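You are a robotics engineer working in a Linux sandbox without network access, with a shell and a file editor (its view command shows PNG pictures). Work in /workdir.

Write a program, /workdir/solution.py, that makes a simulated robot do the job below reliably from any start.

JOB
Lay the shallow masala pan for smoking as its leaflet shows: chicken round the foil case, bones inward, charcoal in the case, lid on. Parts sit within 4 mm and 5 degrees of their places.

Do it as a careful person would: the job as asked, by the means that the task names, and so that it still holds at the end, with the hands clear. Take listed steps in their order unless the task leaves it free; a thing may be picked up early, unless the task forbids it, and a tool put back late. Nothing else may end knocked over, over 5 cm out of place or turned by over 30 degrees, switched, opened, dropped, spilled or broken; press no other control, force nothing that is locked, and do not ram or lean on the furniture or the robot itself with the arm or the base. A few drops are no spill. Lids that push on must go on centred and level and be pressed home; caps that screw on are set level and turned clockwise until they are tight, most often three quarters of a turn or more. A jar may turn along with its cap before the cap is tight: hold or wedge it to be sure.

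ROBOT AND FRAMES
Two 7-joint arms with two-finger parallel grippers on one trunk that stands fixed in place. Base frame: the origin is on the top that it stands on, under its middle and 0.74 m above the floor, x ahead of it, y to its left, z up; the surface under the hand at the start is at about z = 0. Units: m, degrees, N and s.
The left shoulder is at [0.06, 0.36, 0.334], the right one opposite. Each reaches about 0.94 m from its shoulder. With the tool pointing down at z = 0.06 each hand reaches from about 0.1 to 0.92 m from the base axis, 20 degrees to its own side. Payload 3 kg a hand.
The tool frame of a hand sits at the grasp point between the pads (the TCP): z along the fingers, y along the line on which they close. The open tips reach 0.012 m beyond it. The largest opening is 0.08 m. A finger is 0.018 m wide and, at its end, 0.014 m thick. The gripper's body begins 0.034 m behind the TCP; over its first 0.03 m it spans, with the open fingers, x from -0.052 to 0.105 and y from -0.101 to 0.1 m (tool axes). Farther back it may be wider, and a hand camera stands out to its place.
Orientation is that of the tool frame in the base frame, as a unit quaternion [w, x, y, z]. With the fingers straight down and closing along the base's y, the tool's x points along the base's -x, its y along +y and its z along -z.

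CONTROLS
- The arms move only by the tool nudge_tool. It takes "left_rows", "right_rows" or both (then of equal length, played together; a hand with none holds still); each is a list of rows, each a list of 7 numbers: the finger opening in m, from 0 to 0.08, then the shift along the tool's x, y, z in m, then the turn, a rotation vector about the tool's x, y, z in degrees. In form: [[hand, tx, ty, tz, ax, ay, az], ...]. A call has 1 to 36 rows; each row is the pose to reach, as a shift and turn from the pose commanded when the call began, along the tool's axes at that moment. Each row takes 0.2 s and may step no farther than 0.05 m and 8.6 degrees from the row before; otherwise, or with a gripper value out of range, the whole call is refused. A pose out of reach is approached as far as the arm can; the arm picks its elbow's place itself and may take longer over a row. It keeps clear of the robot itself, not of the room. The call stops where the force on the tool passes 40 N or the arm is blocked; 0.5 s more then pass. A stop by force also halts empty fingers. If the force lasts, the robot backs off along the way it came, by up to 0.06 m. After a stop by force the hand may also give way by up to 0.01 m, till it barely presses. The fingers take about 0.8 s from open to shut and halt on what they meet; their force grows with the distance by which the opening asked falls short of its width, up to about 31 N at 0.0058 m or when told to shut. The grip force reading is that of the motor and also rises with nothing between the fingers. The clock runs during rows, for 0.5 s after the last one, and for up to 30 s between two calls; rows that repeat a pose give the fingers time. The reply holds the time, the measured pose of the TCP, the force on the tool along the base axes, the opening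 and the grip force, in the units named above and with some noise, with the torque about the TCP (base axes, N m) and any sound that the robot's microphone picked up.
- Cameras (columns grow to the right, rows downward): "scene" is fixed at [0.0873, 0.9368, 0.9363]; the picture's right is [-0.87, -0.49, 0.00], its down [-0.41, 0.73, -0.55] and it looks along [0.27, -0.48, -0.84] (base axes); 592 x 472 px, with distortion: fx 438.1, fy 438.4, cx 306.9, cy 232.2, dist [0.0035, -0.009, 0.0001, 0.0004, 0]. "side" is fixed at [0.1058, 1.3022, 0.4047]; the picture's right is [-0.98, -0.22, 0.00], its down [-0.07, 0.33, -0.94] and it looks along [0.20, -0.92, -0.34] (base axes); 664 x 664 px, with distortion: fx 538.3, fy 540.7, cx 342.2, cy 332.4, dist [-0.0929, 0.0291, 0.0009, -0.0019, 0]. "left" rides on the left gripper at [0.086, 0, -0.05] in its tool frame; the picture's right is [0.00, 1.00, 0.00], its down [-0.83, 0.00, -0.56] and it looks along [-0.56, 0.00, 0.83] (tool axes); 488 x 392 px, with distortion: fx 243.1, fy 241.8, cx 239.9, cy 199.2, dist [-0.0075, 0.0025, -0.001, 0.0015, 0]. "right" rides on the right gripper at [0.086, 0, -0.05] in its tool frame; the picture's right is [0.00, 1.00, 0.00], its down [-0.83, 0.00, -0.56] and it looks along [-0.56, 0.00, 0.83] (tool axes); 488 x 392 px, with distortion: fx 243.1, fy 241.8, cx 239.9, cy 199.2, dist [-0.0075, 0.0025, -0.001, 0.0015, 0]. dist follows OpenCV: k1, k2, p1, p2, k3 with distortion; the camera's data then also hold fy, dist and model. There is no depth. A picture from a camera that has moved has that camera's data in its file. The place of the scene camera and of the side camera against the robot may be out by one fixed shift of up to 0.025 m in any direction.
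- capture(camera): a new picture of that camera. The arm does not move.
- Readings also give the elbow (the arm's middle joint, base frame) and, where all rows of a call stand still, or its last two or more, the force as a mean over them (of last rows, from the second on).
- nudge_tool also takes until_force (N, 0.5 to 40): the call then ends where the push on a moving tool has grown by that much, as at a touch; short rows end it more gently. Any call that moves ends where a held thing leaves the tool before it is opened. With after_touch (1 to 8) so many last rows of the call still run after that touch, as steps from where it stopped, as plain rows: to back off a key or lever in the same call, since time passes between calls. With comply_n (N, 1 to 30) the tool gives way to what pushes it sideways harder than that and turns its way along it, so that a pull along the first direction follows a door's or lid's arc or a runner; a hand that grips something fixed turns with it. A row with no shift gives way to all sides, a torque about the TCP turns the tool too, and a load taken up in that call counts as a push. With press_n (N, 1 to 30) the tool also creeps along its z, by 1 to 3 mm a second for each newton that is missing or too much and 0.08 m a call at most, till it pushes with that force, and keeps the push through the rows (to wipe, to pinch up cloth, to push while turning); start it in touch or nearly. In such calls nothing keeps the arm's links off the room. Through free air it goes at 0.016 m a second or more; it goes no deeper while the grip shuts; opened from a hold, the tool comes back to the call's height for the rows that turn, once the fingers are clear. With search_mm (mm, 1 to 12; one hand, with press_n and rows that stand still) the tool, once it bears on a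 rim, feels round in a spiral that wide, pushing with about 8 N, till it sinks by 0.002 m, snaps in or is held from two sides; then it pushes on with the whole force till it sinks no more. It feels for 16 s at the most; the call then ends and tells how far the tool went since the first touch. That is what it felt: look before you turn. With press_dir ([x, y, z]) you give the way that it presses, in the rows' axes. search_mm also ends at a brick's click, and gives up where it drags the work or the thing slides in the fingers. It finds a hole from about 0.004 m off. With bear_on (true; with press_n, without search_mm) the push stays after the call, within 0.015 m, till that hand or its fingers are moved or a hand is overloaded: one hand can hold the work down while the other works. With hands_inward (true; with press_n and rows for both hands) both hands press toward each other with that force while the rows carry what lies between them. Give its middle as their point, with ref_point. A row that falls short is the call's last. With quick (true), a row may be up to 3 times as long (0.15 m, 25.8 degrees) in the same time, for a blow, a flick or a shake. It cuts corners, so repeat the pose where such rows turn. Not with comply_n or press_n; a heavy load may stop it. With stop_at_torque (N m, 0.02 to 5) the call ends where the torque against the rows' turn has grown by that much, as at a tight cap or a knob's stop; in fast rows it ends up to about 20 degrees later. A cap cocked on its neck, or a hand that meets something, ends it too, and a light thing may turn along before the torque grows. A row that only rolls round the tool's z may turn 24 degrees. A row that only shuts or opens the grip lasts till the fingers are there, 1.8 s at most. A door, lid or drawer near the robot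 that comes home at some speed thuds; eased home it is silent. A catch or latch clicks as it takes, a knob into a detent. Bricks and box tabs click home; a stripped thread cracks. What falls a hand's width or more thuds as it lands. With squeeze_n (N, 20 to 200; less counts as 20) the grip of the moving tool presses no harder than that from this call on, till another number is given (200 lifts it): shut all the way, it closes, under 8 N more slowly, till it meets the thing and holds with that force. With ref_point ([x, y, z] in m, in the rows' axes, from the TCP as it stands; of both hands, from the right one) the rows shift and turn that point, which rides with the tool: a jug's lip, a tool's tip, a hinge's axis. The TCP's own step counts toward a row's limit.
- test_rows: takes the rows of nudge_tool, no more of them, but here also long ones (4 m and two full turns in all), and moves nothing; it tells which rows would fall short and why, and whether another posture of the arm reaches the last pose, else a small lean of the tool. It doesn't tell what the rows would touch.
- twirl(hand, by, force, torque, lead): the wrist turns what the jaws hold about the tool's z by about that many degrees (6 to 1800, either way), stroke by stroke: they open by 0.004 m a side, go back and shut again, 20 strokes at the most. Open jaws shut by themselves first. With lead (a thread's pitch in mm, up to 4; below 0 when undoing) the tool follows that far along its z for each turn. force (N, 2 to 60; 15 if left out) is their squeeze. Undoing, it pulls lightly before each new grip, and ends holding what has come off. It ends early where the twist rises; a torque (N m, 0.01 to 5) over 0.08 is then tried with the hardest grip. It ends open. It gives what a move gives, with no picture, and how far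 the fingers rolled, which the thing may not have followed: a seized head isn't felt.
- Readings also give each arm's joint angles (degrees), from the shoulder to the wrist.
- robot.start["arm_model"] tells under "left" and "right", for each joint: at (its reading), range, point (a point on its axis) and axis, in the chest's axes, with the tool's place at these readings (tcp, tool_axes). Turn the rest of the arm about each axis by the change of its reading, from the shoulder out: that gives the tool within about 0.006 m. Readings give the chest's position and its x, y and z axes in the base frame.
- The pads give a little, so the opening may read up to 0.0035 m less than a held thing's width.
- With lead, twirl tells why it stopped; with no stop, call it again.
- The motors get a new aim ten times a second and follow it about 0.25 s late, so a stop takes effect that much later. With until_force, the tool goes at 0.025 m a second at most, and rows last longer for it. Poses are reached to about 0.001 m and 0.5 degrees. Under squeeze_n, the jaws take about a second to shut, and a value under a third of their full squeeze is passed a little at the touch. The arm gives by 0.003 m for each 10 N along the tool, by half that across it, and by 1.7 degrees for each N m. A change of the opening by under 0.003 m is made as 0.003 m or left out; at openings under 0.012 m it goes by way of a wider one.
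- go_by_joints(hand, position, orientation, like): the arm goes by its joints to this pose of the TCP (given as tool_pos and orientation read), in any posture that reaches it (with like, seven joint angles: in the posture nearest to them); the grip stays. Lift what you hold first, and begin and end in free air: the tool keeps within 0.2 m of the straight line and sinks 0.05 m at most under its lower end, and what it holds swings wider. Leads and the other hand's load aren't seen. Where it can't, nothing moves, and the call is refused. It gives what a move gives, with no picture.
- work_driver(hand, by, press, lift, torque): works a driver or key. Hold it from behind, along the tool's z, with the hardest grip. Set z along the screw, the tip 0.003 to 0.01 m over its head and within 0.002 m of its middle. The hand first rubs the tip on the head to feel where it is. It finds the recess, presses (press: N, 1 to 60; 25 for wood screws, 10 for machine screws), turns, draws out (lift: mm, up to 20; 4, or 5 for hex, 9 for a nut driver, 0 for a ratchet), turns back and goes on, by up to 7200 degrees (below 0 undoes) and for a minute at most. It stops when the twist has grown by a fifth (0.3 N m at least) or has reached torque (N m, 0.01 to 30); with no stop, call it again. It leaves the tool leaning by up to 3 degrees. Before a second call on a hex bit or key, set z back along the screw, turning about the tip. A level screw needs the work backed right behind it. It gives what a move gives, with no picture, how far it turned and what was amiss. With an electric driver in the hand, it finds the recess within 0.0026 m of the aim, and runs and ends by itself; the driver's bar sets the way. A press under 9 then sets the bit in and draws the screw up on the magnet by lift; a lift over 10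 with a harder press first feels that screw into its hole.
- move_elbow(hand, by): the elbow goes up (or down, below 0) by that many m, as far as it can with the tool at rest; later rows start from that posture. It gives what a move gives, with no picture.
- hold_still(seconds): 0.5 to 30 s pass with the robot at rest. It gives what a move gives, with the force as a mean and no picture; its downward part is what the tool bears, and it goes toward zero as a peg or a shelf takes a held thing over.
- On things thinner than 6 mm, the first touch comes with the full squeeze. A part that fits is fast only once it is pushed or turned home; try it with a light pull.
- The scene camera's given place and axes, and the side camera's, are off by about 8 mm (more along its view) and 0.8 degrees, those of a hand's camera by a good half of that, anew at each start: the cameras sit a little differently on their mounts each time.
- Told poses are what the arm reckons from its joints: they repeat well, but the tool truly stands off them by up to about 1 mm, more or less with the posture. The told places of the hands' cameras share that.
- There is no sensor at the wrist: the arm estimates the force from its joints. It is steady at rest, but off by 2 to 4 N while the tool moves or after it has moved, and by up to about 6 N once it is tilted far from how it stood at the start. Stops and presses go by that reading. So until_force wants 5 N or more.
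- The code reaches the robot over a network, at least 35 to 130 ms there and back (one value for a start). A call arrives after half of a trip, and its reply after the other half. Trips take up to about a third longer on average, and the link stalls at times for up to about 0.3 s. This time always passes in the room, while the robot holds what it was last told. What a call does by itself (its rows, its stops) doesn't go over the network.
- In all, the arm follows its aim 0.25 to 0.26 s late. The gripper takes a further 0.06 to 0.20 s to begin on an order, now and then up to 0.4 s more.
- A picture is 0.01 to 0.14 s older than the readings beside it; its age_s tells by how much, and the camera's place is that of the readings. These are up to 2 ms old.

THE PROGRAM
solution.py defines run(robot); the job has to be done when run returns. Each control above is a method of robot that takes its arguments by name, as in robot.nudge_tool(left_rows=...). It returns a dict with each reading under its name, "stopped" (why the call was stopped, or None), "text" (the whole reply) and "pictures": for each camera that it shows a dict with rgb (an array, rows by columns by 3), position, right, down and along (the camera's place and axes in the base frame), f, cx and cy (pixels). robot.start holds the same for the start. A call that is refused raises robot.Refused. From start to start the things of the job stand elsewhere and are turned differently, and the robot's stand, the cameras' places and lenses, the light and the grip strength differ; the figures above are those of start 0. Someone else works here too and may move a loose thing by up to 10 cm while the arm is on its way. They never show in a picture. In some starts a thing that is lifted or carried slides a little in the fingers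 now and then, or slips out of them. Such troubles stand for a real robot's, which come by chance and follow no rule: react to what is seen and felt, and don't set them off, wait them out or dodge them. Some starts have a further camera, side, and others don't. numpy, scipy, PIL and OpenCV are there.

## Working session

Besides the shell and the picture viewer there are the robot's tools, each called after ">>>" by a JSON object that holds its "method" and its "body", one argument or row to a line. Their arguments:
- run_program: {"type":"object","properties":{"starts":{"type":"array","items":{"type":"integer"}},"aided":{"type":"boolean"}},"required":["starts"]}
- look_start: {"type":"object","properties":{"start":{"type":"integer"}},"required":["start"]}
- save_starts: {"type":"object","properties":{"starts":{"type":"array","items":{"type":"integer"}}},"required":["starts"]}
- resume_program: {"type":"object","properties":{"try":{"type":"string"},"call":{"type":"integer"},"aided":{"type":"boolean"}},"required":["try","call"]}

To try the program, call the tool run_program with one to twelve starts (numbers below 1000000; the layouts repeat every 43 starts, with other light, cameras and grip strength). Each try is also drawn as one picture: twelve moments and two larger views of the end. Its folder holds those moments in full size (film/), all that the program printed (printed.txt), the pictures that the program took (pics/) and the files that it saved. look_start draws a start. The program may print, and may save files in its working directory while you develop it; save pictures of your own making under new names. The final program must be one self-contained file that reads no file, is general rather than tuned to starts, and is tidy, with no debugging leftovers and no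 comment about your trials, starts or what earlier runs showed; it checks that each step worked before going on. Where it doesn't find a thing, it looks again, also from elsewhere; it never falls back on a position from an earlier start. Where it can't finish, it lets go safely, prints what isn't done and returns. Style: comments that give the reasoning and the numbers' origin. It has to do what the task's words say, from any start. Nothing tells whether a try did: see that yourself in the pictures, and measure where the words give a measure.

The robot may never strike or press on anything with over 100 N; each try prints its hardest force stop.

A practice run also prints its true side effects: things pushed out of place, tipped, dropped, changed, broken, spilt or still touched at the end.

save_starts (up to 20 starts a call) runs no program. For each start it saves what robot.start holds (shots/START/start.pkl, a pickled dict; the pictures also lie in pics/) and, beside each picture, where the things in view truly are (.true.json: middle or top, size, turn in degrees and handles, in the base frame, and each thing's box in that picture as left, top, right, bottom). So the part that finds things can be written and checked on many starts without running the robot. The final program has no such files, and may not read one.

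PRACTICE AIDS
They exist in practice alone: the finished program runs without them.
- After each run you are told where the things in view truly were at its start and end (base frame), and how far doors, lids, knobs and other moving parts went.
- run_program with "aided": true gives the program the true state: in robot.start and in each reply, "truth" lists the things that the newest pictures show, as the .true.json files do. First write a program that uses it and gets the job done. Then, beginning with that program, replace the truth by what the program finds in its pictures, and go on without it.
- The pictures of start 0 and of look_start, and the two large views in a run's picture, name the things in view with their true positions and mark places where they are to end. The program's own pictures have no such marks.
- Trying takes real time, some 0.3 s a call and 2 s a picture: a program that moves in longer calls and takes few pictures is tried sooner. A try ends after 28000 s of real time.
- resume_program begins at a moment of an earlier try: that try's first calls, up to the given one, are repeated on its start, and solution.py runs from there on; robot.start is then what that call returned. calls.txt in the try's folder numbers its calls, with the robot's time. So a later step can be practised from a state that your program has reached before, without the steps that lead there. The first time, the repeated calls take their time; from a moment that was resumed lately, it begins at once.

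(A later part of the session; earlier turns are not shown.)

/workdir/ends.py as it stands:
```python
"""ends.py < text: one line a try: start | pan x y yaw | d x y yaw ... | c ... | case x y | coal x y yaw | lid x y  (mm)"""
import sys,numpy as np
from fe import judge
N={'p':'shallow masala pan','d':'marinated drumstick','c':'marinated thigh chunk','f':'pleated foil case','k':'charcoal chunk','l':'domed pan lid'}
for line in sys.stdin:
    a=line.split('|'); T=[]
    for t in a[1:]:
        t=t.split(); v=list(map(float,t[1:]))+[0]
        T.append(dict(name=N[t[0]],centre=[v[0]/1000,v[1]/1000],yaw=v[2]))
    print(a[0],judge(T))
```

>>> {"method": "run_program", "body": {
  "starts": [1302,1303,1304,1305,1306,1307,1308,1309,1310,1311,1312,1313]
}}

```text
start 1302: the program ran to its end; ended at 706 s after 622 calls; force stops 0; side effects: none; picture: runs/073_start1302/film.png
truly, at the start (base frame, m): shallow masala pan middle [0.335, 0.445, 0.038], turned 0.0 degrees; marinated drumstick middle [0.235, 0.818, 0.019], turned -15.0 degrees; marinated drumstick middle [0.222, 0.751, 0.019], turned -15.0 degrees; marinated thigh chunk middle [0.209, 0.685, 0.02], turned -15.0 degrees; marinated drumstick middle [0.331, 0.8, 0.019], turned -11.0 degrees; marinated drumstick middle [0.319, 0.734, 0.019], turned -11.0 degrees; marinated thigh chunk middle [0.306, 0.667, 0.02], turned -11.0 degrees; marinated drumstick middle [0.428, 0.782, 0.019], turned -7.0 degrees; marinated drumstick middle [0.415, 0.716, 0.019], turned -7.0 degrees; marinated thigh chunk middle [0.402, 0.649, 0.02], turned -7.0 degrees; pleated foil case middle [0.58, 0.353, 0.015], turned 44.0 degrees; charcoal chunk middle [0.534, 0.183, 0.012], turned -116.0 degrees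; domed pan lid middle [0.274, 0.145, 0.029], turned -85.0 degrees; green tikka cube middle [0.446, -0.055, 0.026], turned -83.0 degrees; orange tikka cube middle [0.379, -0.055, 0.026], turned -97.0 degrees; green tikka cube middle [0.446, -0.125, 0.026], turned -97.0 degrees
truly, at the end (base frame, m): shallow masala pan middle [0.335, 0.444, 0.038], turned 0.0 degrees; marinated drumstick middle [0.41, 0.457, 0.023], turned 9.0 degrees; marinated drumstick middle [0.384, 0.503, 0.023], turned 49.0 degrees; marinated thigh chunk middle [0.334, 0.529, 0.024], turned 91.0 degrees; marinated drumstick middle [0.286, 0.503, 0.023], turned 130.0 degrees; marinated drumstick middle [0.26, 0.458, 0.023], turned 170.0 degrees; marinated thigh chunk middle [0.263, 0.402, 0.024], turned -150.0 degrees; marinated drumstick middle [0.309, 0.373, 0.023], turned -110.0 degrees; marinated drumstick middle [0.361, 0.373, 0.023], turned -69.0 degrees; marinated thigh chunk middle [0.407, 0.402, 0.024], turned -29.0 degrees; pleated foil case middle [0.334, 0.444, 0.023], turned 56.0 degrees; charcoal chunk middle [0.334, 0.445, 0.028], turned 1.0 degrees; domed pan lid middle [0.335, 0.445, 0.096], turned -23.0 degrees; steel chicken tray middle [0.317, 0.732, 0.006], turned -101.0 degrees; smoking leaflet middle [0.628, 0.65, 0.133], turned -90.0 degrees; three-armed handle middle [0.337, -0.66, 0.016], turned -90.0 degrees
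truly, parts that move: light switch rocker turns from -7 (shut) to 7 (open) degrees: 7 at the start, 7 to 7 on the way, 7 at the end
foil case: it has slipped out of the fingers

start 1303: the program ran to its end; ended at 975 s after 772 calls; force stops 0; side effects: none; picture: runs/073_start1303/film.png
truly, at the start (base frame, m): shallow masala pan middle [0.322, 0.459, 0.038], turned -3.0 degrees; marinated drumstick middle [0.232, 0.814, 0.019], turned -8.0 degrees; marinated drumstick middle [0.227, 0.746, 0.019], turned -8.0 degrees; marinated thigh chunk middle [0.221, 0.679, 0.02], turned -8.0 degrees; marinated drumstick middle [0.329, 0.808, 0.019], turned -4.0 degrees; marinated drumstick middle [0.325, 0.74, 0.019], turned -4.0 degrees; marinated thigh chunk middle [0.319, 0.672, 0.02], turned -4.0 degrees; marinated drumstick middle [0.427, 0.801, 0.019], turned 0.0 degrees; marinated drumstick middle [0.422, 0.733, 0.019], turned 0.0 degrees; marinated thigh chunk middle [0.417, 0.665, 0.02], turned 0.0 degrees; pleated foil case middle [0.511, 0.271, 0.015], turned -86.0 degrees; charcoal chunk middle [0.56, 0.341, 0.012], turned -2.0 degrees; domed pan lid middle [0.268, 0.163, 0.029], turned -86.0 degrees; green tikka cube middle [0.446, -0.055, 0.026], turned -83.0 degrees; green tikka cube middle [0.446, -0.125, 0.026], turned -97.0 degrees; orange tikka cube middle [0.379, -0.055, 0.026], turned -97.0 degrees
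truly, at the end (base frame, m): shallow masala pan middle [0.258, 0.484, 0.038], turned -3.0 degrees; marinated drumstick middle [0.333, 0.493, 0.023], turned 6.0 degrees; marinated drumstick middle [0.31, 0.539, 0.023], turned 46.0 degrees; marinated thigh chunk middle [0.33, 0.438, 0.024], turned -33.0 degrees; marinated drumstick middle [0.213, 0.544, 0.023], turned 128.0 degrees; marinated drumstick middle [0.185, 0.5, 0.023], turned 167.0 degrees; marinated thigh chunk middle [0.185, 0.446, 0.024], turned -153.0 degrees; marinated drumstick middle [0.229, 0.415, 0.023], turned -112.0 degrees; marinated drumstick middle [0.281, 0.412, 0.023], turned -73.0 degrees; marinated thigh chunk middle [0.262, 0.567, 0.024], turned 87.0 degrees; pleated foil case middle [0.259, 0.484, 0.023], turned -86.0 degrees; charcoal chunk middle [0.258, 0.485, 0.028], turned -2.0 degrees; domed pan lid middle [0.258, 0.484, 0.096], turned -12.0 degrees; steel chicken tray middle [0.323, 0.738, 0.006], turned -94.0 degrees; smoking leaflet middle [0.625, 0.665, 0.133], turned -94.0 degrees; three-armed handle middle [0.337, -0.66, 0.016], turned -90.0 degrees
truly, parts that move: light switch rocker turns from -7 (shut) to 7 (open) degrees: 7 at the start, 7 to 7 on the way, 7 at the end

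start 1304: the program ran to its end; ended at 774 s after 631 calls; force stops 0; side effects: none; picture: runs/073_start1304/film.png
truly, at the start (base frame, m): shallow masala pan middle [0.33, 0.46, 0.038], turned -3.0 degrees; marinated drumstick middle [0.202, 0.809, 0.019], turned -3.0 degrees; marinated drumstick middle [0.204, 0.741, 0.019], turned -3.0 degrees; marinated thigh chunk middle [0.204, 0.673, 0.02], turned -3.0 degrees; marinated drumstick middle [0.3, 0.811, 0.019], turned 1.0 degrees; marinated drumstick middle [0.302, 0.743, 0.019], turned 1.0 degrees; marinated thigh chunk middle [0.302, 0.675, 0.02], turned 1.0 degrees; marinated drumstick middle [0.398, 0.813, 0.019], turned 5.0 degrees; marinated drumstick middle [0.4, 0.745, 0.019], turned 5.0 degrees; marinated thigh chunk middle [0.4, 0.677, 0.02], turned 5.0 degrees; pleated foil case middle [0.647, 0.23, 0.015], turned 21.0 degrees; charcoal chunk middle [0.615, 0.319, 0.012], turned -117.0 degrees; domed pan lid middle [0.381, 0.136, 0.029], turned 85.0 degrees; green tikka cube middle [0.446, -0.055, 0.026], turned -83.0 degrees; orange tikka cube middle [0.379, -0.055, 0.026], turned -97.0 degrees; green tikka cube middle [0.446, -0.125, 0.026], turned -97.0 degrees
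truly, at the end (base frame, m): shallow masala pan middle [0.33, 0.46, 0.038], turned -3.0 degrees; marinated drumstick middle [0.405, 0.469, 0.023], turned 6.0 degrees; marinated drumstick middle [0.3, 0.39, 0.023], turned -112.0 degrees; marinated thigh chunk middle [0.333, 0.545, 0.024], turned 89.0 degrees; marinated drumstick middle [0.284, 0.521, 0.023], turned 128.0 degrees; marinated drumstick middle [0.255, 0.476, 0.023], turned 168.0 degrees; marinated thigh chunk middle [0.254, 0.421, 0.024], turned -152.0 degrees; marinated drumstick middle [0.38, 0.515, 0.023], turned 46.0 degrees; marinated drumstick middle [0.352, 0.387, 0.023], turned -73.0 degrees; marinated thigh chunk middle [0.4, 0.414, 0.024], turned -33.0 degrees; pleated foil case middle [0.329, 0.46, 0.023], turned 153.0 degrees; charcoal chunk middle [0.329, 0.46, 0.028], turned -2.0 degrees; domed pan lid middle [0.329, 0.46, 0.096], turned 141.0 degrees; steel chicken tray middle [0.3, 0.741, 0.006], turned -89.0 degrees; smoking leaflet middle [0.632, 0.592, 0.133], turned -91.0 degrees; three-armed handle middle [0.337, -0.66, 0.016], turned -90.0 degrees
truly, parts that move: light switch rocker turns from -7 (shut) to 7 (open) degrees: 7 at the start, 7 to 7 on the way, 7 at the end

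start 1305: the program ran to its end; ended at 817 s after 621 calls; force stops 0; side effects: none; picture: runs/073_start1305/film.png
truly, at the start (base frame, m): shallow masala pan middle [0.296, 0.446, 0.038], turned -3.0 degrees; marinated drumstick middle [0.186, 0.785, 0.019], turned 4.0 degrees; marinated drumstick middle [0.196, 0.718, 0.019], turned 4.0 degrees; marinated thigh chunk middle [0.206, 0.651, 0.02], turned 4.0 degrees; marinated drumstick middle [0.283, 0.8, 0.019], turned 8.0 degrees; marinated drumstick middle [0.293, 0.733, 0.019], turned 8.0 degrees; marinated thigh chunk middle [0.303, 0.665, 0.02], turned 8.0 degrees; marinated drumstick middle [0.38, 0.815, 0.019], turned 12.0 degrees; marinated drumstick middle [0.39, 0.747, 0.019], turned 12.0 degrees; marinated thigh chunk middle [0.4, 0.68, 0.02], turned 12.0 degrees; pleated foil case middle [0.463, 0.2, 0.015], turned 144.0 degrees; charcoal chunk middle [0.46, 0.023, 0.012], turned -92.0 degrees; domed pan lid middle [0.205, 0.142, 0.029], turned 91.0 degrees; kebab stand leaflet middle [0.634, -0.38, 0.133], turned -90.0 degrees; green tikka cube middle [0.446, -0.195, 0.026], turned -90.0 degrees; steel chicken tray middle [0.292, 0.731, 0.006], turned -82.0 degrees
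truly, at the end (base frame, m): shallow masala pan middle [0.296, 0.446, 0.038], turned -3.0 degrees; marinated drumstick middle [0.371, 0.456, 0.023], turned 7.0 degrees; marinated drumstick middle [0.347, 0.502, 0.023], turned 47.0 degrees; marinated thigh chunk middle [0.299, 0.531, 0.024], turned 87.0 degrees; marinated drumstick middle [0.25, 0.507, 0.023], turned 127.0 degrees; marinated drumstick middle [0.221, 0.463, 0.023], turned 167.0 degrees; marinated thigh chunk middle [0.366, 0.4, 0.024], turned -33.0 degrees; marinated drumstick middle [0.265, 0.376, 0.023], turned -112.0 degrees; marinated drumstick middle [0.317, 0.374, 0.023], turned -72.0 degrees; marinated thigh chunk middle [0.22, 0.409, 0.024], turned -152.0 degrees; pleated foil case middle [0.296, 0.447, 0.023], turned 141.0 degrees; charcoal chunk middle [0.296, 0.446, 0.028], turned -4.0 degrees; domed pan lid middle [0.295, 0.446, 0.096], turned 130.0 degrees; steel chicken tray middle [0.292, 0.731, 0.006], turned -82.0 degrees; smoking leaflet middle [0.624, 0.649, 0.133], turned -88.0 degrees; three-armed handle middle [0.337, -0.66, 0.016], turned -90.0 degrees
truly, parts that move: light switch rocker turns from -7 (shut) to 7 (open) degrees: 7 at the start, 7 to 7 on the way, 7 at the end

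start 1306: the program ran to its end; ended at 739 s after 590 calls; force stops 0; side effects: none; picture: runs/073_start1306/film.png
truly, at the start (base frame, m): shallow masala pan middle [0.335, 0.455, 0.038], turned 0.0 degrees; marinated drumstick middle [0.236, 0.825, 0.019], turned -16.0 degrees; marinated drumstick middle [0.221, 0.759, 0.019], turned -16.0 degrees; marinated thigh chunk middle [0.206, 0.692, 0.02], turned -16.0 degrees; marinated drumstick middle [0.331, 0.805, 0.019], turned -12.0 degrees; marinated drumstick middle [0.317, 0.738, 0.019], turned -12.0 degrees; marinated thigh chunk middle [0.302, 0.672, 0.02], turned -12.0 degrees; marinated drumstick middle [0.427, 0.784, 0.019], turned -8.0 degrees; marinated drumstick middle [0.413, 0.718, 0.019], turned -8.0 degrees; marinated thigh chunk middle [0.398, 0.651, 0.02], turned -8.0 degrees; pleated foil case middle [0.64, 0.257, 0.015], turned 9.0 degrees; charcoal chunk middle [0.587, 0.337, 0.012], turned -5.0 degrees; domed pan lid middle [0.251, 0.172, 0.029], turned 178.0 degrees; green tikka cube middle [0.446, -0.055, 0.026], turned -83.0 degrees; orange tikka cube middle [0.379, -0.055, 0.026], turned -97.0 degrees; green tikka cube middle [0.446, -0.125, 0.026], turned -97.0 degrees
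truly, at the end (base frame, m): shallow masala pan middle [0.335, 0.455, 0.038], turned 0.0 degrees; marinated drumstick middle [0.409, 0.467, 0.023], turned 10.0 degrees; marinated drumstick middle [0.385, 0.513, 0.023], turned 49.0 degrees; marinated thigh chunk middle [0.336, 0.539, 0.024], turned 90.0 degrees; marinated drumstick middle [0.287, 0.514, 0.023], turned 130.0 degrees; marinated drumstick middle [0.261, 0.469, 0.023], turned 169.0 degrees; marinated thigh chunk middle [0.262, 0.413, 0.024], turned -150.0 degrees; marinated drumstick middle [0.309, 0.384, 0.023], turned -110.0 degrees; marinated drumstick middle [0.361, 0.384, 0.023], turned -70.0 degrees; marinated thigh chunk middle [0.408, 0.413, 0.024], turned -30.0 degrees; pleated foil case middle [0.335, 0.454, 0.023], turned 143.0 degrees; charcoal chunk middle [0.335, 0.456, 0.028], turned 1.0 degrees; domed pan lid middle [0.334, 0.455, 0.096], turned -118.0 degrees; steel chicken tray middle [0.316, 0.737, 0.006], turned -102.0 degrees; smoking leaflet middle [0.628, 0.67, 0.133], turned -92.0 degrees; three-armed handle middle [0.337, -0.66, 0.016], turned -90.0 degrees
truly, parts that move: light switch rocker turns from -7 (shut) to 7 (open) degrees: 7 at the start, 7 to 7 on the way, 7 at the end

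start 1307: the program ran to its end; ended at 823 s after 656 calls; force stops 1, the hardest at 40 N; side effects: none; picture: runs/073_start1307/film.png
truly, at the start (base frame, m): shallow masala pan middle [0.319, 0.419, 0.038], turned 1.0 degrees; marinated drumstick middle [0.171, 0.771, 0.019], turned 11.0 degrees; marinated drumstick middle [0.189, 0.705, 0.019], turned 11.0 degrees; marinated thigh chunk middle [0.206, 0.639, 0.02], turned 11.0 degrees; marinated drumstick middle [0.266, 0.797, 0.019], turned 15.0 degrees; marinated drumstick middle [0.284, 0.731, 0.019], turned 15.0 degrees; marinated thigh chunk middle [0.301, 0.665, 0.02], turned 15.0 degrees; marinated drumstick middle [0.36, 0.822, 0.019], turned 19.0 degrees; marinated drumstick middle [0.378, 0.757, 0.019], turned 19.0 degrees; marinated thigh chunk middle [0.395, 0.691, 0.02], turned 19.0 degrees; pleated foil case middle [0.53, 0.226, 0.015], turned 58.0 degrees; charcoal chunk middle [0.439, 0.091, 0.012], turned -54.0 degrees; domed pan lid middle [0.242, 0.135, 0.029], turned -85.0 degrees; kebab stand leaflet middle [0.634, -0.38, 0.133], turned -90.0 degrees; green tikka cube middle [0.446, -0.195, 0.026], turned -90.0 degrees; orange tikka cube middle [0.379, -0.195, 0.026], turned -83.0 degrees
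truly, at the end (base frame, m): shallow masala pan middle [0.319, 0.419, 0.038], turned 1.0 degrees; marinated drumstick middle [0.394, 0.433, 0.023], turned 11.0 degrees; marinated drumstick middle [0.368, 0.478, 0.023], turned 50.0 degrees; marinated thigh chunk middle [0.247, 0.374, 0.024], turned -148.0 degrees; marinated drumstick middle [0.27, 0.476, 0.023], turned 131.0 degrees; marinated drumstick middle [0.245, 0.431, 0.023], turned 170.0 degrees; marinated thigh chunk middle [0.393, 0.378, 0.024], turned -29.0 degrees; marinated drumstick middle [0.295, 0.347, 0.023], turned -109.0 degrees; marinated drumstick middle [0.346, 0.347, 0.023], turned -69.0 degrees; marinated thigh chunk middle [0.317, 0.502, 0.024], turned 92.0 degrees; pleated foil case middle [0.318, 0.419, 0.023], turned 59.0 degrees; charcoal chunk middle [0.319, 0.419, 0.028], turned 1.0 degrees; domed pan lid middle [0.319, 0.419, 0.096], turned -21.0 degrees; steel chicken tray middle [0.283, 0.729, 0.006], turned -75.0 degrees; smoking leaflet middle [0.617, 0.637, 0.133], turned -89.0 degrees; three-armed handle middle [0.337, -0.66, 0.016], turned -90.0 degrees
truly, parts that move: light switch rocker turns from -7 (shut) to 7 (open) degrees: 7 at the start, 7 to 7 on the way, 7 at the end
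chunk: it lies the other way round

start 1308: the program ran to its end; ended at 752 s after 639 calls; force stops 0; side effects: none; picture: runs/073_start1308/film.png
truly, at the start (base frame, m): shallow masala pan middle [0.346, 0.453, 0.038], turned 0.0 degrees; marinated drumstick middle [0.246, 0.803, 0.019], turned -7.0 degrees; marinated drumstick middle [0.243, 0.735, 0.019], turned -7.0 degrees; marinated thigh chunk middle [0.238, 0.667, 0.02], turned -7.0 degrees; marinated drumstick middle [0.344, 0.798, 0.019], turned -3.0 degrees; marinated drumstick middle [0.341, 0.73, 0.019], turned -3.0 degrees; marinated thigh chunk middle [0.336, 0.662, 0.02], turned -3.0 degrees; marinated drumstick middle [0.442, 0.793, 0.019], turned 1.0 degrees; marinated drumstick middle [0.438, 0.725, 0.019], turned 1.0 degrees; marinated thigh chunk middle [0.434, 0.657, 0.02], turned 1.0 degrees; pleated foil case middle [0.621, 0.381, 0.015], turned -37.0 degrees; charcoal chunk middle [0.591, 0.251, 0.012], turned -179.0 degrees; domed pan lid middle [0.338, 0.162, 0.029], turned 85.0 degrees; green tikka cube middle [0.446, -0.055, 0.026], turned -83.0 degrees; steel chicken tray middle [0.339, 0.729, 0.006], turned -93.0 degrees; green tikka cube middle [0.446, -0.125, 0.026], turned -97.0 degrees
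truly, at the end (base frame, m): shallow masala pan middle [0.346, 0.453, 0.038], turned 0.0 degrees; marinated drumstick middle [0.42, 0.466, 0.023], turned 9.0 degrees; marinated drumstick middle [0.319, 0.382, 0.023], turned -110.0 degrees; marinated thigh chunk middle [0.345, 0.537, 0.024], turned 91.0 degrees; marinated drumstick middle [0.297, 0.512, 0.023], turned 130.0 degrees; marinated drumstick middle [0.272, 0.466, 0.023], turned 170.0 degrees; marinated thigh chunk middle [0.419, 0.412, 0.024], turned -28.0 degrees; marinated drumstick middle [0.395, 0.512, 0.023], turned 50.0 degrees; marinated drumstick middle [0.371, 0.383, 0.023], turned -70.0 degrees; marinated thigh chunk middle [0.273, 0.411, 0.024], turned -150.0 degrees; pleated foil case middle [0.346, 0.453, 0.023], turned 98.0 degrees; charcoal chunk middle [0.345, 0.454, 0.028], turned 0.0 degrees; domed pan lid middle [0.345, 0.453, 0.096], turned 139.0 degrees; steel chicken tray middle [0.339, 0.729, 0.006], turned -93.0 degrees; smoking leaflet middle [0.628, 0.663, 0.133], turned -89.0 degrees; three-armed handle middle [0.337, -0.66, 0.016], turned -90.0 degrees
truly, parts that move: light switch rocker turns from -7 (shut) to 7 (open) degrees: 7 at the start, 7 to 7 on the way, 7 at the end

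start 1309: the program ran to its end; ended at 699 s after 587 calls; force stops 0; side effects: none; picture: runs/073_start1309/film.png
truly, at the start (base frame, m): shallow masala pan middle [0.302, 0.463, 0.038], turned 1.0 degrees; marinated drumstick middle [0.26, 0.818, 0.019], turned -9.0 degrees; marinated drumstick middle [0.254, 0.75, 0.019], turned -9.0 degrees; marinated thigh chunk middle [0.248, 0.682, 0.02], turned -9.0 degrees; marinated drumstick middle [0.358, 0.81, 0.019], turned -5.0 degrees; marinated drumstick middle [0.352, 0.742, 0.019], turned -5.0 degrees; marinated thigh chunk middle [0.346, 0.675, 0.02], turned -5.0 degrees; marinated drumstick middle [0.455, 0.802, 0.019], turned -1.0 degrees; marinated drumstick middle [0.45, 0.735, 0.019], turned -1.0 degrees; marinated thigh chunk middle [0.444, 0.667, 0.02], turned -1.0 degrees; pleated foil case middle [0.591, 0.35, 0.015], turned -77.0 degrees; charcoal chunk middle [0.623, 0.228, 0.012], turned -138.0 degrees; domed pan lid middle [0.363, 0.158, 0.029], turned -81.0 degrees; green tikka cube middle [0.446, -0.055, 0.026], turned -83.0 degrees; orange tikka cube middle [0.378, -0.055, 0.026], turned -97.0 degrees; green tikka cube middle [0.446, -0.125, 0.026], turned -97.0 degrees
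truly, at the end (base frame, m): shallow masala pan middle [0.387, 0.422, 0.038], turned 1.0 degrees; marinated drumstick middle [0.461, 0.436, 0.023], turned 11.0 degrees; marinated drumstick middle [0.434, 0.481, 0.023], turned 51.0 degrees; marinated thigh chunk middle [0.46, 0.381, 0.024], turned -29.0 degrees; marinated drumstick middle [0.338, 0.48, 0.023], turned 132.0 degrees; marinated drumstick middle [0.312, 0.434, 0.023], turned 171.0 degrees; marinated thigh chunk middle [0.386, 0.506, 0.024], turned 91.0 degrees; marinated drumstick middle [0.363, 0.35, 0.023], turned -109.0 degrees; marinated drumstick middle [0.414, 0.352, 0.023], turned -69.0 degrees; marinated thigh chunk middle [0.316, 0.379, 0.024], turned -149.0 degrees; pleated foil case middle [0.386, 0.422, 0.023], turned -75.0 degrees; charcoal chunk middle [0.387, 0.422, 0.028], turned 2.0 degrees; domed pan lid middle [0.387, 0.421, 0.096], turned -37.0 degrees; smoking leaflet middle [0.634, 0.659, 0.133], turned -90.0 degrees; steel chicken tray middle [0.351, 0.741, 0.006], turned -95.0 degrees; three-armed handle middle [0.337, -0.66, 0.016], turned -90.0 degrees
truly, parts that move: light switch rocker turns from -7 (shut) to 7 (open) degrees: 7 at the start, 7 to 7 on the way, 7 at the end

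start 1310: the program ran to its end; ended at 752 s after 640 calls; force stops 0; side effects: none; picture: runs/073_start1310/film.png
truly, at the start (base frame, m): shallow masala pan middle [0.326, 0.46, 0.038], turned 2.0 degrees; marinated drumstick middle [0.25, 0.803, 0.019], turned 1.0 degrees; marinated drumstick middle [0.256, 0.735, 0.019], turned 1.0 degrees; marinated thigh chunk middle [0.261, 0.667, 0.02], turned 1.0 degrees; marinated drumstick middle [0.348, 0.811, 0.019], turned 5.0 degrees; marinated drumstick middle [0.353, 0.743, 0.019], turned 5.0 degrees; marinated thigh chunk middle [0.358, 0.675, 0.02], turned 5.0 degrees; marinated drumstick middle [0.446, 0.819, 0.019], turned 9.0 degrees; marinated drumstick middle [0.451, 0.751, 0.019], turned 9.0 degrees; marinated thigh chunk middle [0.456, 0.683, 0.02], turned 9.0 degrees; pleated foil case middle [0.545, 0.153, 0.015], turned -94.0 degrees; charcoal chunk middle [0.459, 0.227, 0.012], turned 59.0 degrees; domed pan lid middle [0.207, 0.158, 0.029], turned 91.0 degrees; green tikka cube middle [0.446, -0.055, 0.026], turned -83.0 degrees; orange tikka cube middle [0.378, -0.055, 0.026], turned -97.0 degrees; green tikka cube middle [0.446, -0.125, 0.026], turned -97.0 degrees
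truly, at the end (base frame, m): shallow masala pan middle [0.326, 0.46, 0.038], turned 2.0 degrees; marinated drumstick middle [0.401, 0.475, 0.023], turned 12.0 degrees; marinated drumstick middle [0.303, 0.388, 0.023], turned -109.0 degrees; marinated thigh chunk middle [0.324, 0.545, 0.024], turned 93.0 degrees; marinated drumstick middle [0.275, 0.517, 0.023], turned 132.0 degrees; marinated drumstick middle [0.251, 0.472, 0.023], turned 172.0 degrees; marinated thigh chunk middle [0.401, 0.421, 0.024], turned -28.0 degrees; marinated drumstick middle [0.374, 0.52, 0.023], turned 53.0 degrees; marinated drumstick middle [0.355, 0.39, 0.023], turned -69.0 degrees; marinated thigh chunk middle [0.256, 0.417, 0.024], turned -148.0 degrees; pleated foil case middle [0.326, 0.461, 0.023], turned -92.0 degrees; charcoal chunk middle [0.326, 0.461, 0.028], turned 3.0 degrees; domed pan lid middle [0.326, 0.46, 0.096], turned 128.0 degrees; steel chicken tray middle [0.352, 0.741, 0.006], turned -85.0 degrees; smoking leaflet middle [0.634, 0.654, 0.133], turned -92.0 degrees; three-armed handle middle [0.337, -0.66, 0.016], turned -90.0 degrees
truly, parts that move: light switch rocker turns from -7 (shut) to 7 (open) degrees: 7 at the start, 7 to 7 on the way, 7 at the end

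start 1311: the program ran to its end; ended at 674 s after 569 calls; force stops 0; side effects: none; picture: runs/073_start1311/film.png
truly, at the start (base frame, m): shallow masala pan middle [0.334, 0.453, 0.038], turned -2.0 degrees; marinated drumstick middle [0.219, 0.833, 0.019], turned -3.0 degrees; marinated drumstick middle [0.22, 0.765, 0.019], turned -3.0 degrees; marinated thigh chunk middle [0.221, 0.697, 0.02], turned -3.0 degrees; marinated drumstick middle [0.317, 0.835, 0.019], turned 1.0 degrees; marinated drumstick middle [0.318, 0.767, 0.019], turned 1.0 degrees; marinated thigh chunk middle [0.319, 0.699, 0.02], turned 1.0 degrees; marinated drumstick middle [0.415, 0.837, 0.019], turned 5.0 degrees; marinated drumstick middle [0.416, 0.769, 0.019], turned 5.0 degrees; marinated thigh chunk middle [0.417, 0.701, 0.02], turned 5.0 degrees; pleated foil case middle [0.496, 0.201, 0.015], turned -93.0 degrees; charcoal chunk middle [0.429, 0.127, 0.012], turned -85.0 degrees; domed pan lid middle [0.224, 0.167, 0.029], turned -94.0 degrees; green tikka cube middle [0.446, -0.055, 0.026], turned -83.0 degrees; orange tikka cube middle [0.379, -0.055, 0.026], turned -97.0 degrees; green tikka cube middle [0.446, -0.125, 0.026], turned -97.0 degrees
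truly, at the end (base frame, m): shallow masala pan middle [0.334, 0.453, 0.038], turned -2.0 degrees; marinated drumstick middle [0.41, 0.463, 0.023], turned 7.0 degrees; marinated drumstick middle [0.386, 0.51, 0.023], turned 49.0 degrees; marinated thigh chunk middle [0.336, 0.537, 0.024], turned 90.0 degrees; marinated drumstick middle [0.287, 0.513, 0.023], turned 128.0 degrees; marinated drumstick middle [0.26, 0.467, 0.023], turned 168.0 degrees; marinated thigh chunk middle [0.261, 0.412, 0.024], turned -151.0 degrees; marinated drumstick middle [0.306, 0.382, 0.023], turned -111.0 degrees; marinated drumstick middle [0.358, 0.38, 0.023], turned -72.0 degrees; marinated thigh chunk middle [0.406, 0.408, 0.024], turned -31.0 degrees; pleated foil case middle [0.333, 0.452, 0.023], turned -95.0 degrees; charcoal chunk middle [0.335, 0.453, 0.028], turned -1.0 degrees; domed pan lid middle [0.334, 0.453, 0.096], turned -61.0 degrees; smoking leaflet middle [0.625, 0.637, 0.133], turned -88.0 degrees; steel chicken tray middle [0.317, 0.765, 0.006], turned -89.0 degrees; three-armed handle middle [0.337, -0.66, 0.016], turned -90.0 degrees

start 1312: the program ran to its end; ended at 691 s after 606 calls; force stops 0; side effects: none; picture: runs/073_start1312/film.png
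truly, at the start (base frame, m): shallow masala pan middle [0.323, 0.453, 0.038], turned -1.0 degrees; marinated drumstick middle [0.157, 0.793, 0.019], turned 1.0 degrees; marinated drumstick middle [0.163, 0.725, 0.019], turned 1.0 degrees; marinated thigh chunk middle [0.168, 0.657, 0.02], turned 1.0 degrees; marinated drumstick middle [0.255, 0.801, 0.019], turned 5.0 degrees; marinated drumstick middle [0.26, 0.733, 0.019], turned 5.0 degrees; marinated thigh chunk middle [0.265, 0.665, 0.02], turned 5.0 degrees; marinated drumstick middle [0.352, 0.81, 0.019], turned 9.0 degrees; marinated drumstick middle [0.358, 0.742, 0.019], turned 9.0 degrees; marinated thigh chunk middle [0.363, 0.674, 0.02], turned 9.0 degrees; pleated foil case middle [0.529, 0.113, 0.015], turned -46.0 degrees; charcoal chunk middle [0.548, 0.36, 0.012], turned -92.0 degrees; domed pan lid middle [0.291, 0.153, 0.029], turned -105.0 degrees; green tikka cube middle [0.446, -0.055, 0.026], turned -83.0 degrees; orange tikka cube middle [0.379, -0.055, 0.026], turned -97.0 degrees; green tikka cube middle [0.446, -0.125, 0.026], turned -97.0 degrees
truly, at the end (base frame, m): shallow masala pan middle [0.323, 0.453, 0.038], turned -1.0 degrees; marinated drumstick middle [0.398, 0.465, 0.023], turned 9.0 degrees; marinated drumstick middle [0.294, 0.382, 0.023], turned -110.0 degrees; marinated thigh chunk middle [0.249, 0.413, 0.024], turned -151.0 degrees; marinated drumstick middle [0.277, 0.513, 0.023], turned 130.0 degrees; marinated drumstick middle [0.249, 0.469, 0.023], turned 170.0 degrees; marinated thigh chunk middle [0.325, 0.537, 0.024], turned 89.0 degrees; marinated drumstick middle [0.373, 0.509, 0.023], turned 48.0 degrees; marinated drumstick middle [0.347, 0.383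, 0.023], turned -71.0 degrees; marinated thigh chunk middle [0.394, 0.41, 0.024], turned -32.0 degrees; pleated foil case middle [0.322, 0.454, 0.023], turned -47.0 degrees; charcoal chunk middle [0.323, 0.455, 0.028], turned 0.0 degrees; domed pan lid middle [0.323, 0.453, 0.096], turned -43.0 degrees; steel chicken tray middle [0.259, 0.732, 0.006], turned -85.0 degrees; smoking leaflet middle [0.633, 0.66, 0.133], turned -90.0 degrees; three-armed handle middle [0.337, -0.66, 0.016], turned -90.0 degrees
truly, parts that move: light switch rocker turns from -7 (shut) to 7 (open) degrees: 7 at the start, 7 to 7 on the way, 7 at the end

start 1313: the program ran to its end; ended at 732 s after 608 calls; force stops 0; side effects: none; picture: runs/073_start1313/film.png
truly, at the start (base frame, m): shallow masala pan middle [0.345, 0.45, 0.038], turned 0.0 degrees; marinated drumstick middle [0.208, 0.781, 0.019], turned -5.0 degrees; marinated drumstick middle [0.207, 0.713, 0.019], turned -5.0 degrees; marinated thigh chunk middle [0.205, 0.645, 0.02], turned -5.0 degrees; marinated drumstick middle [0.306, 0.779, 0.019], turned -1.0 degrees; marinated drumstick middle [0.305, 0.711, 0.019], turned -1.0 degrees; marinated thigh chunk middle [0.303, 0.643, 0.02], turned -1.0 degrees; marinated drumstick middle [0.404, 0.778, 0.019], turned 3.0 degrees; marinated drumstick middle [0.403, 0.71, 0.019], turned 3.0 degrees; marinated thigh chunk middle [0.401, 0.642, 0.02], turned 3.0 degrees; pleated foil case middle [0.589, 0.132, 0.015], turned 79.0 degrees; charcoal chunk middle [0.586, 0.289, 0.012], turned 119.0 degrees; domed pan lid middle [0.308, 0.161, 0.029], turned 177.0 degrees; green tikka cube middle [0.446, -0.055, 0.026], turned -83.0 degrees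; orange tikka cube middle [0.378, -0.055, 0.026], turned -97.0 degrees; green tikka cube middle [0.446, -0.125, 0.026], turned -97.0 degrees
truly, at the end (base frame, m): shallow masala pan middle [0.345, 0.45, 0.038], turned 0.0 degrees; marinated drumstick middle [0.42, 0.464, 0.023], turned 9.0 degrees; marinated drumstick middle [0.394, 0.509, 0.023], turned 52.0 degrees; marinated thigh chunk middle [0.344, 0.535, 0.024], turned 91.0 degrees; marinated drumstick middle [0.296, 0.509, 0.023], turned 130.0 degrees; marinated drumstick middle [0.271, 0.464, 0.023], turned 170.0 degrees; marinated thigh chunk middle [0.418, 0.407, 0.024], turned -30.0 degrees; marinated drumstick middle [0.317, 0.379, 0.023], turned -108.0 degrees; marinated drumstick middle [0.371, 0.379, 0.023], turned -70.0 degrees; marinated thigh chunk middle [0.272, 0.409, 0.024], turned -150.0 degrees; pleated foil case middle [0.346, 0.45, 0.023], turned 129.0 degrees; charcoal chunk middle [0.345, 0.451, 0.028], turned 1.0 degrees; domed pan lid middle [0.345, 0.45, 0.096], turned -127.0 degrees; steel chicken tray middle [0.304, 0.71, 0.006], turned -91.0 degrees; smoking leaflet middle [0.629, 0.65, 0.133], turned -90.0 degrees; three-armed handle middle [0.337, -0.66, 0.016], turned -90.0 degrees
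truly, parts that move: light switch rocker turns from -7 (shut) to 7 (open) degrees: 7 at the start, 7 to 7 on the way, 7 at the end
```

```bash
cd /workdir && cmp solution.py runs/073_start1302/solution.py && echo same && python3 ends.py <<'EOF'
1302|p 335 444 0|d 410 457 9|d 384 503 49|c 334 529 91|d 286 503 130|d 260 458 170|c 263 402 -150|d 309 373 -110|d 361 373 -69|c 407 402 -29|f 334 444|k 334 445 1|l 335 445
1303|p 258 484 -3|d 333 493 6|d 310 539 46|c 330 438 -33|d 213 544 128|d 185 500 167|c 185 446 -153|d 229 415 -112|d 281 412 -73|c 262 567 87|f 259 484|k 258 485 -2|l 258 484
1304|p 330 460 -3|d 405 469 6|d 300 390 -112|c 333 545 89|d 284 521 128|d 255 476 168|c 254 421 -152|d 380 515 46|d 352 387 -73|c 400 414 -33|f 329 460|k 329 460 -2|l 329 460
1305|p 296 446 -3|d 371 456 7|d 347 502 47|c 299 531 87|d 250 507 127|d 221 463 167|c 366 400 -33|d 265 376 -112|d 317 374 -72|c 220 409 -152|f 296 447|k 296 446 -4|l 295 446
1306|p 335 455 0|d 409 467 10|d 385 513 49|c 336 539 90|d 287 514 130|d 261 469 169|c 262 413 -150|d 309 384 -110|d 361 384 -70|c 408 413 -30|f 335 454|k 335 456 1|l 334 455
1307|p 319 419 1|d 394 433 11|d 368 478 50|c 247 374 -148|d 270 476 131|d 245 431 170|c 393 378 -29|d 295 347 -109|d 346 347 -69|c 317 502 92|f 318 419|k 319 419 1|l 319 419
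1308|p 346 453 0|d 420 466 9|d 319 382 -110|c 345 537 91|d 297 512 130|d 272 466 170|c 419 412 -28|d 395 512 50|d 371 383 -70|c 273 411 -150|f 346 453|k 345 454 0|l 345 453
1309|p 387 422 1|d 461 436 11|d 434 481 51|c 460 381 -29|d 338 480 132|d 312 434 171|c 386 506 91|d 363 350 -109|d 414 352 -69|c 316 379 -149|f 386 422|k 387 422 2|l 387 421
1310|p 326 460 2|d 401 475 12|d 303 388 -109|c 324 545 93|d 275 517 132|d 251 472 172|c 401 421 -28|d 374 520 53|d 355 390 -69|c 256 417 -148|f 326 461|k 326 461 3|l 326 460
1311|p 334 453 -2|d 410 463 7|d 386 510 49|c 336 537 90|d 287 513 128|d 260 467 168|c 261 412 -151|d 306 382 -111|d 358 380 -72|c 406 408 -31|f 333 452|k 335 453 -1|l 334 453
1312|p 323 453 -1|d 398 465 9|d 294 382 -110|c 249 413 -151|d 277 513 130|d 249 469 170|c 325 537 89|d 373 509 48|d 347 383 -71|c 394 410 -32|f 322 454|k 323 455 0|l 323 453
1313|p 345 450 0|d 420 464 9|d 394 509 52|c 344 535 91|d 296 509 130|d 271 464 170|c 418 407 -30|d 317 379 -108|d 371 379 -70|c 272 409 -150|f 346 450|k 345 451 1|l 345 450
EOF
cat runs/073_start1307/printed.txt; wc -l runs/073_start1307/calls.txt; ls runs/073_start1307/pics | grep -c left.png
```

```text
same
1302 12 things; worst coal 1.4 mm, drum 1 deg, drum tilt 0
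1303 12 things; worst thig 2.1 mm, drum 1 deg, drum tilt 0
1304 12 things; worst drum 1.7 mm, thig 2 deg, drum tilt 0
1305 12 things; worst thig 1.6 mm, drum 1 deg, drum tilt 0
1306 12 things; worst drum 1.3 mm, drum 1 deg, drum tilt 0
1307 12 things; worst thig 1.6 mm, drum 1 deg, drum tilt 0
1308 12 things; worst drum 1.4 mm, thig 2 deg, drum tilt 0
1309 12 things; worst thig 1.3 mm, drum 1 deg, drum tilt 0
1310 12 things; worst thig 2.2 mm, drum 1 deg, drum tilt 0
1311 12 things; worst thig 2.0 mm, thig 2 deg, drum tilt 0
1312 12 things; worst drum 2.0 mm, drum 1 deg, drum tilt 0
1313 12 things; worst drum 2.1 mm, drum 2 deg, drum tilt 0
chunk: it lies the other way round
652 runs/073_start1307/calls.txt
108
```

View /workdir/runs/073_start1307/film.png

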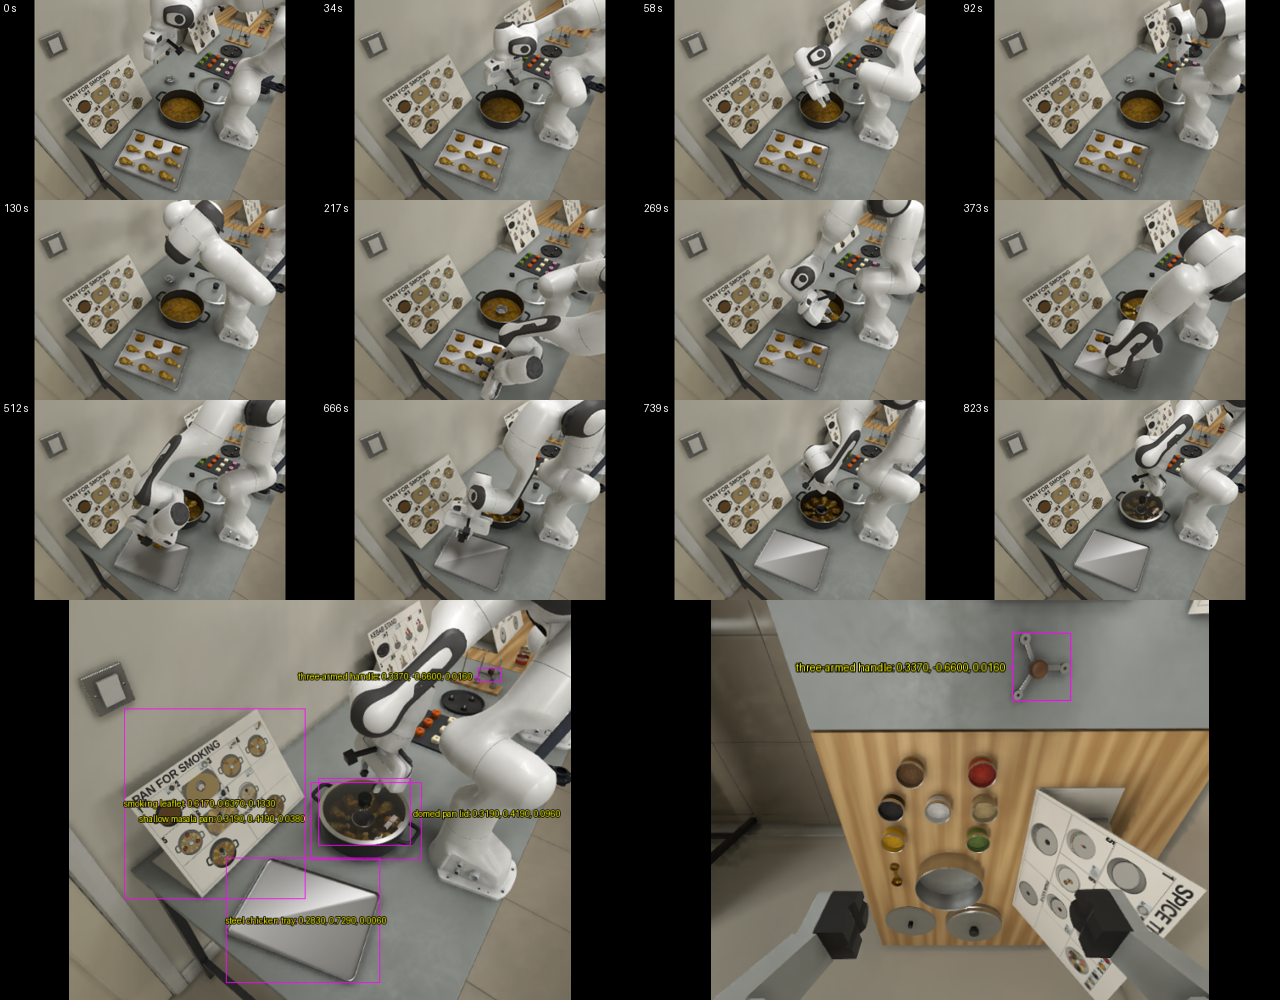

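```bash
cd /workdir && for d in runs/073_start13*; do cmp -s solution.py $d/solution.py && echo "$d same" || echo "$d DIFFERENT"; done; python3 -m py_compile solution.py && echo compiles; wc -l solution.py; grep -nE "open\(|pickle|imread|imwrite|np\.load|truth|\.json" solution.py; echo "---"; for d in runs/073_start13*; do echo "== $d"; tail -n 3 $d/printed.txt; done
```

```text
runs/073_start1302 same
runs/073_start1303 same
runs/073_start1304 same
runs/073_start1305 same
runs/073_start1306 same
runs/073_start1307 same
runs/073_start1308 same
runs/073_start1309 same
runs/073_start1310 same
runs/073_start1311 same
runs/073_start1312 same
runs/073_start1313 same
compiles
1757 solution.py
---
== runs/073_start1302
foil case: it has slipped out of the fingers
== runs/073_start1303
== runs/073_start1304
== runs/073_start1305
== runs/073_start1306
== runs/073_start1307
chunk: it lies the other way round
== runs/073_start1308
== runs/073_start1309
== runs/073_start1310
== runs/073_start1311
== runs/073_start1312
== runs/073_start1313
```

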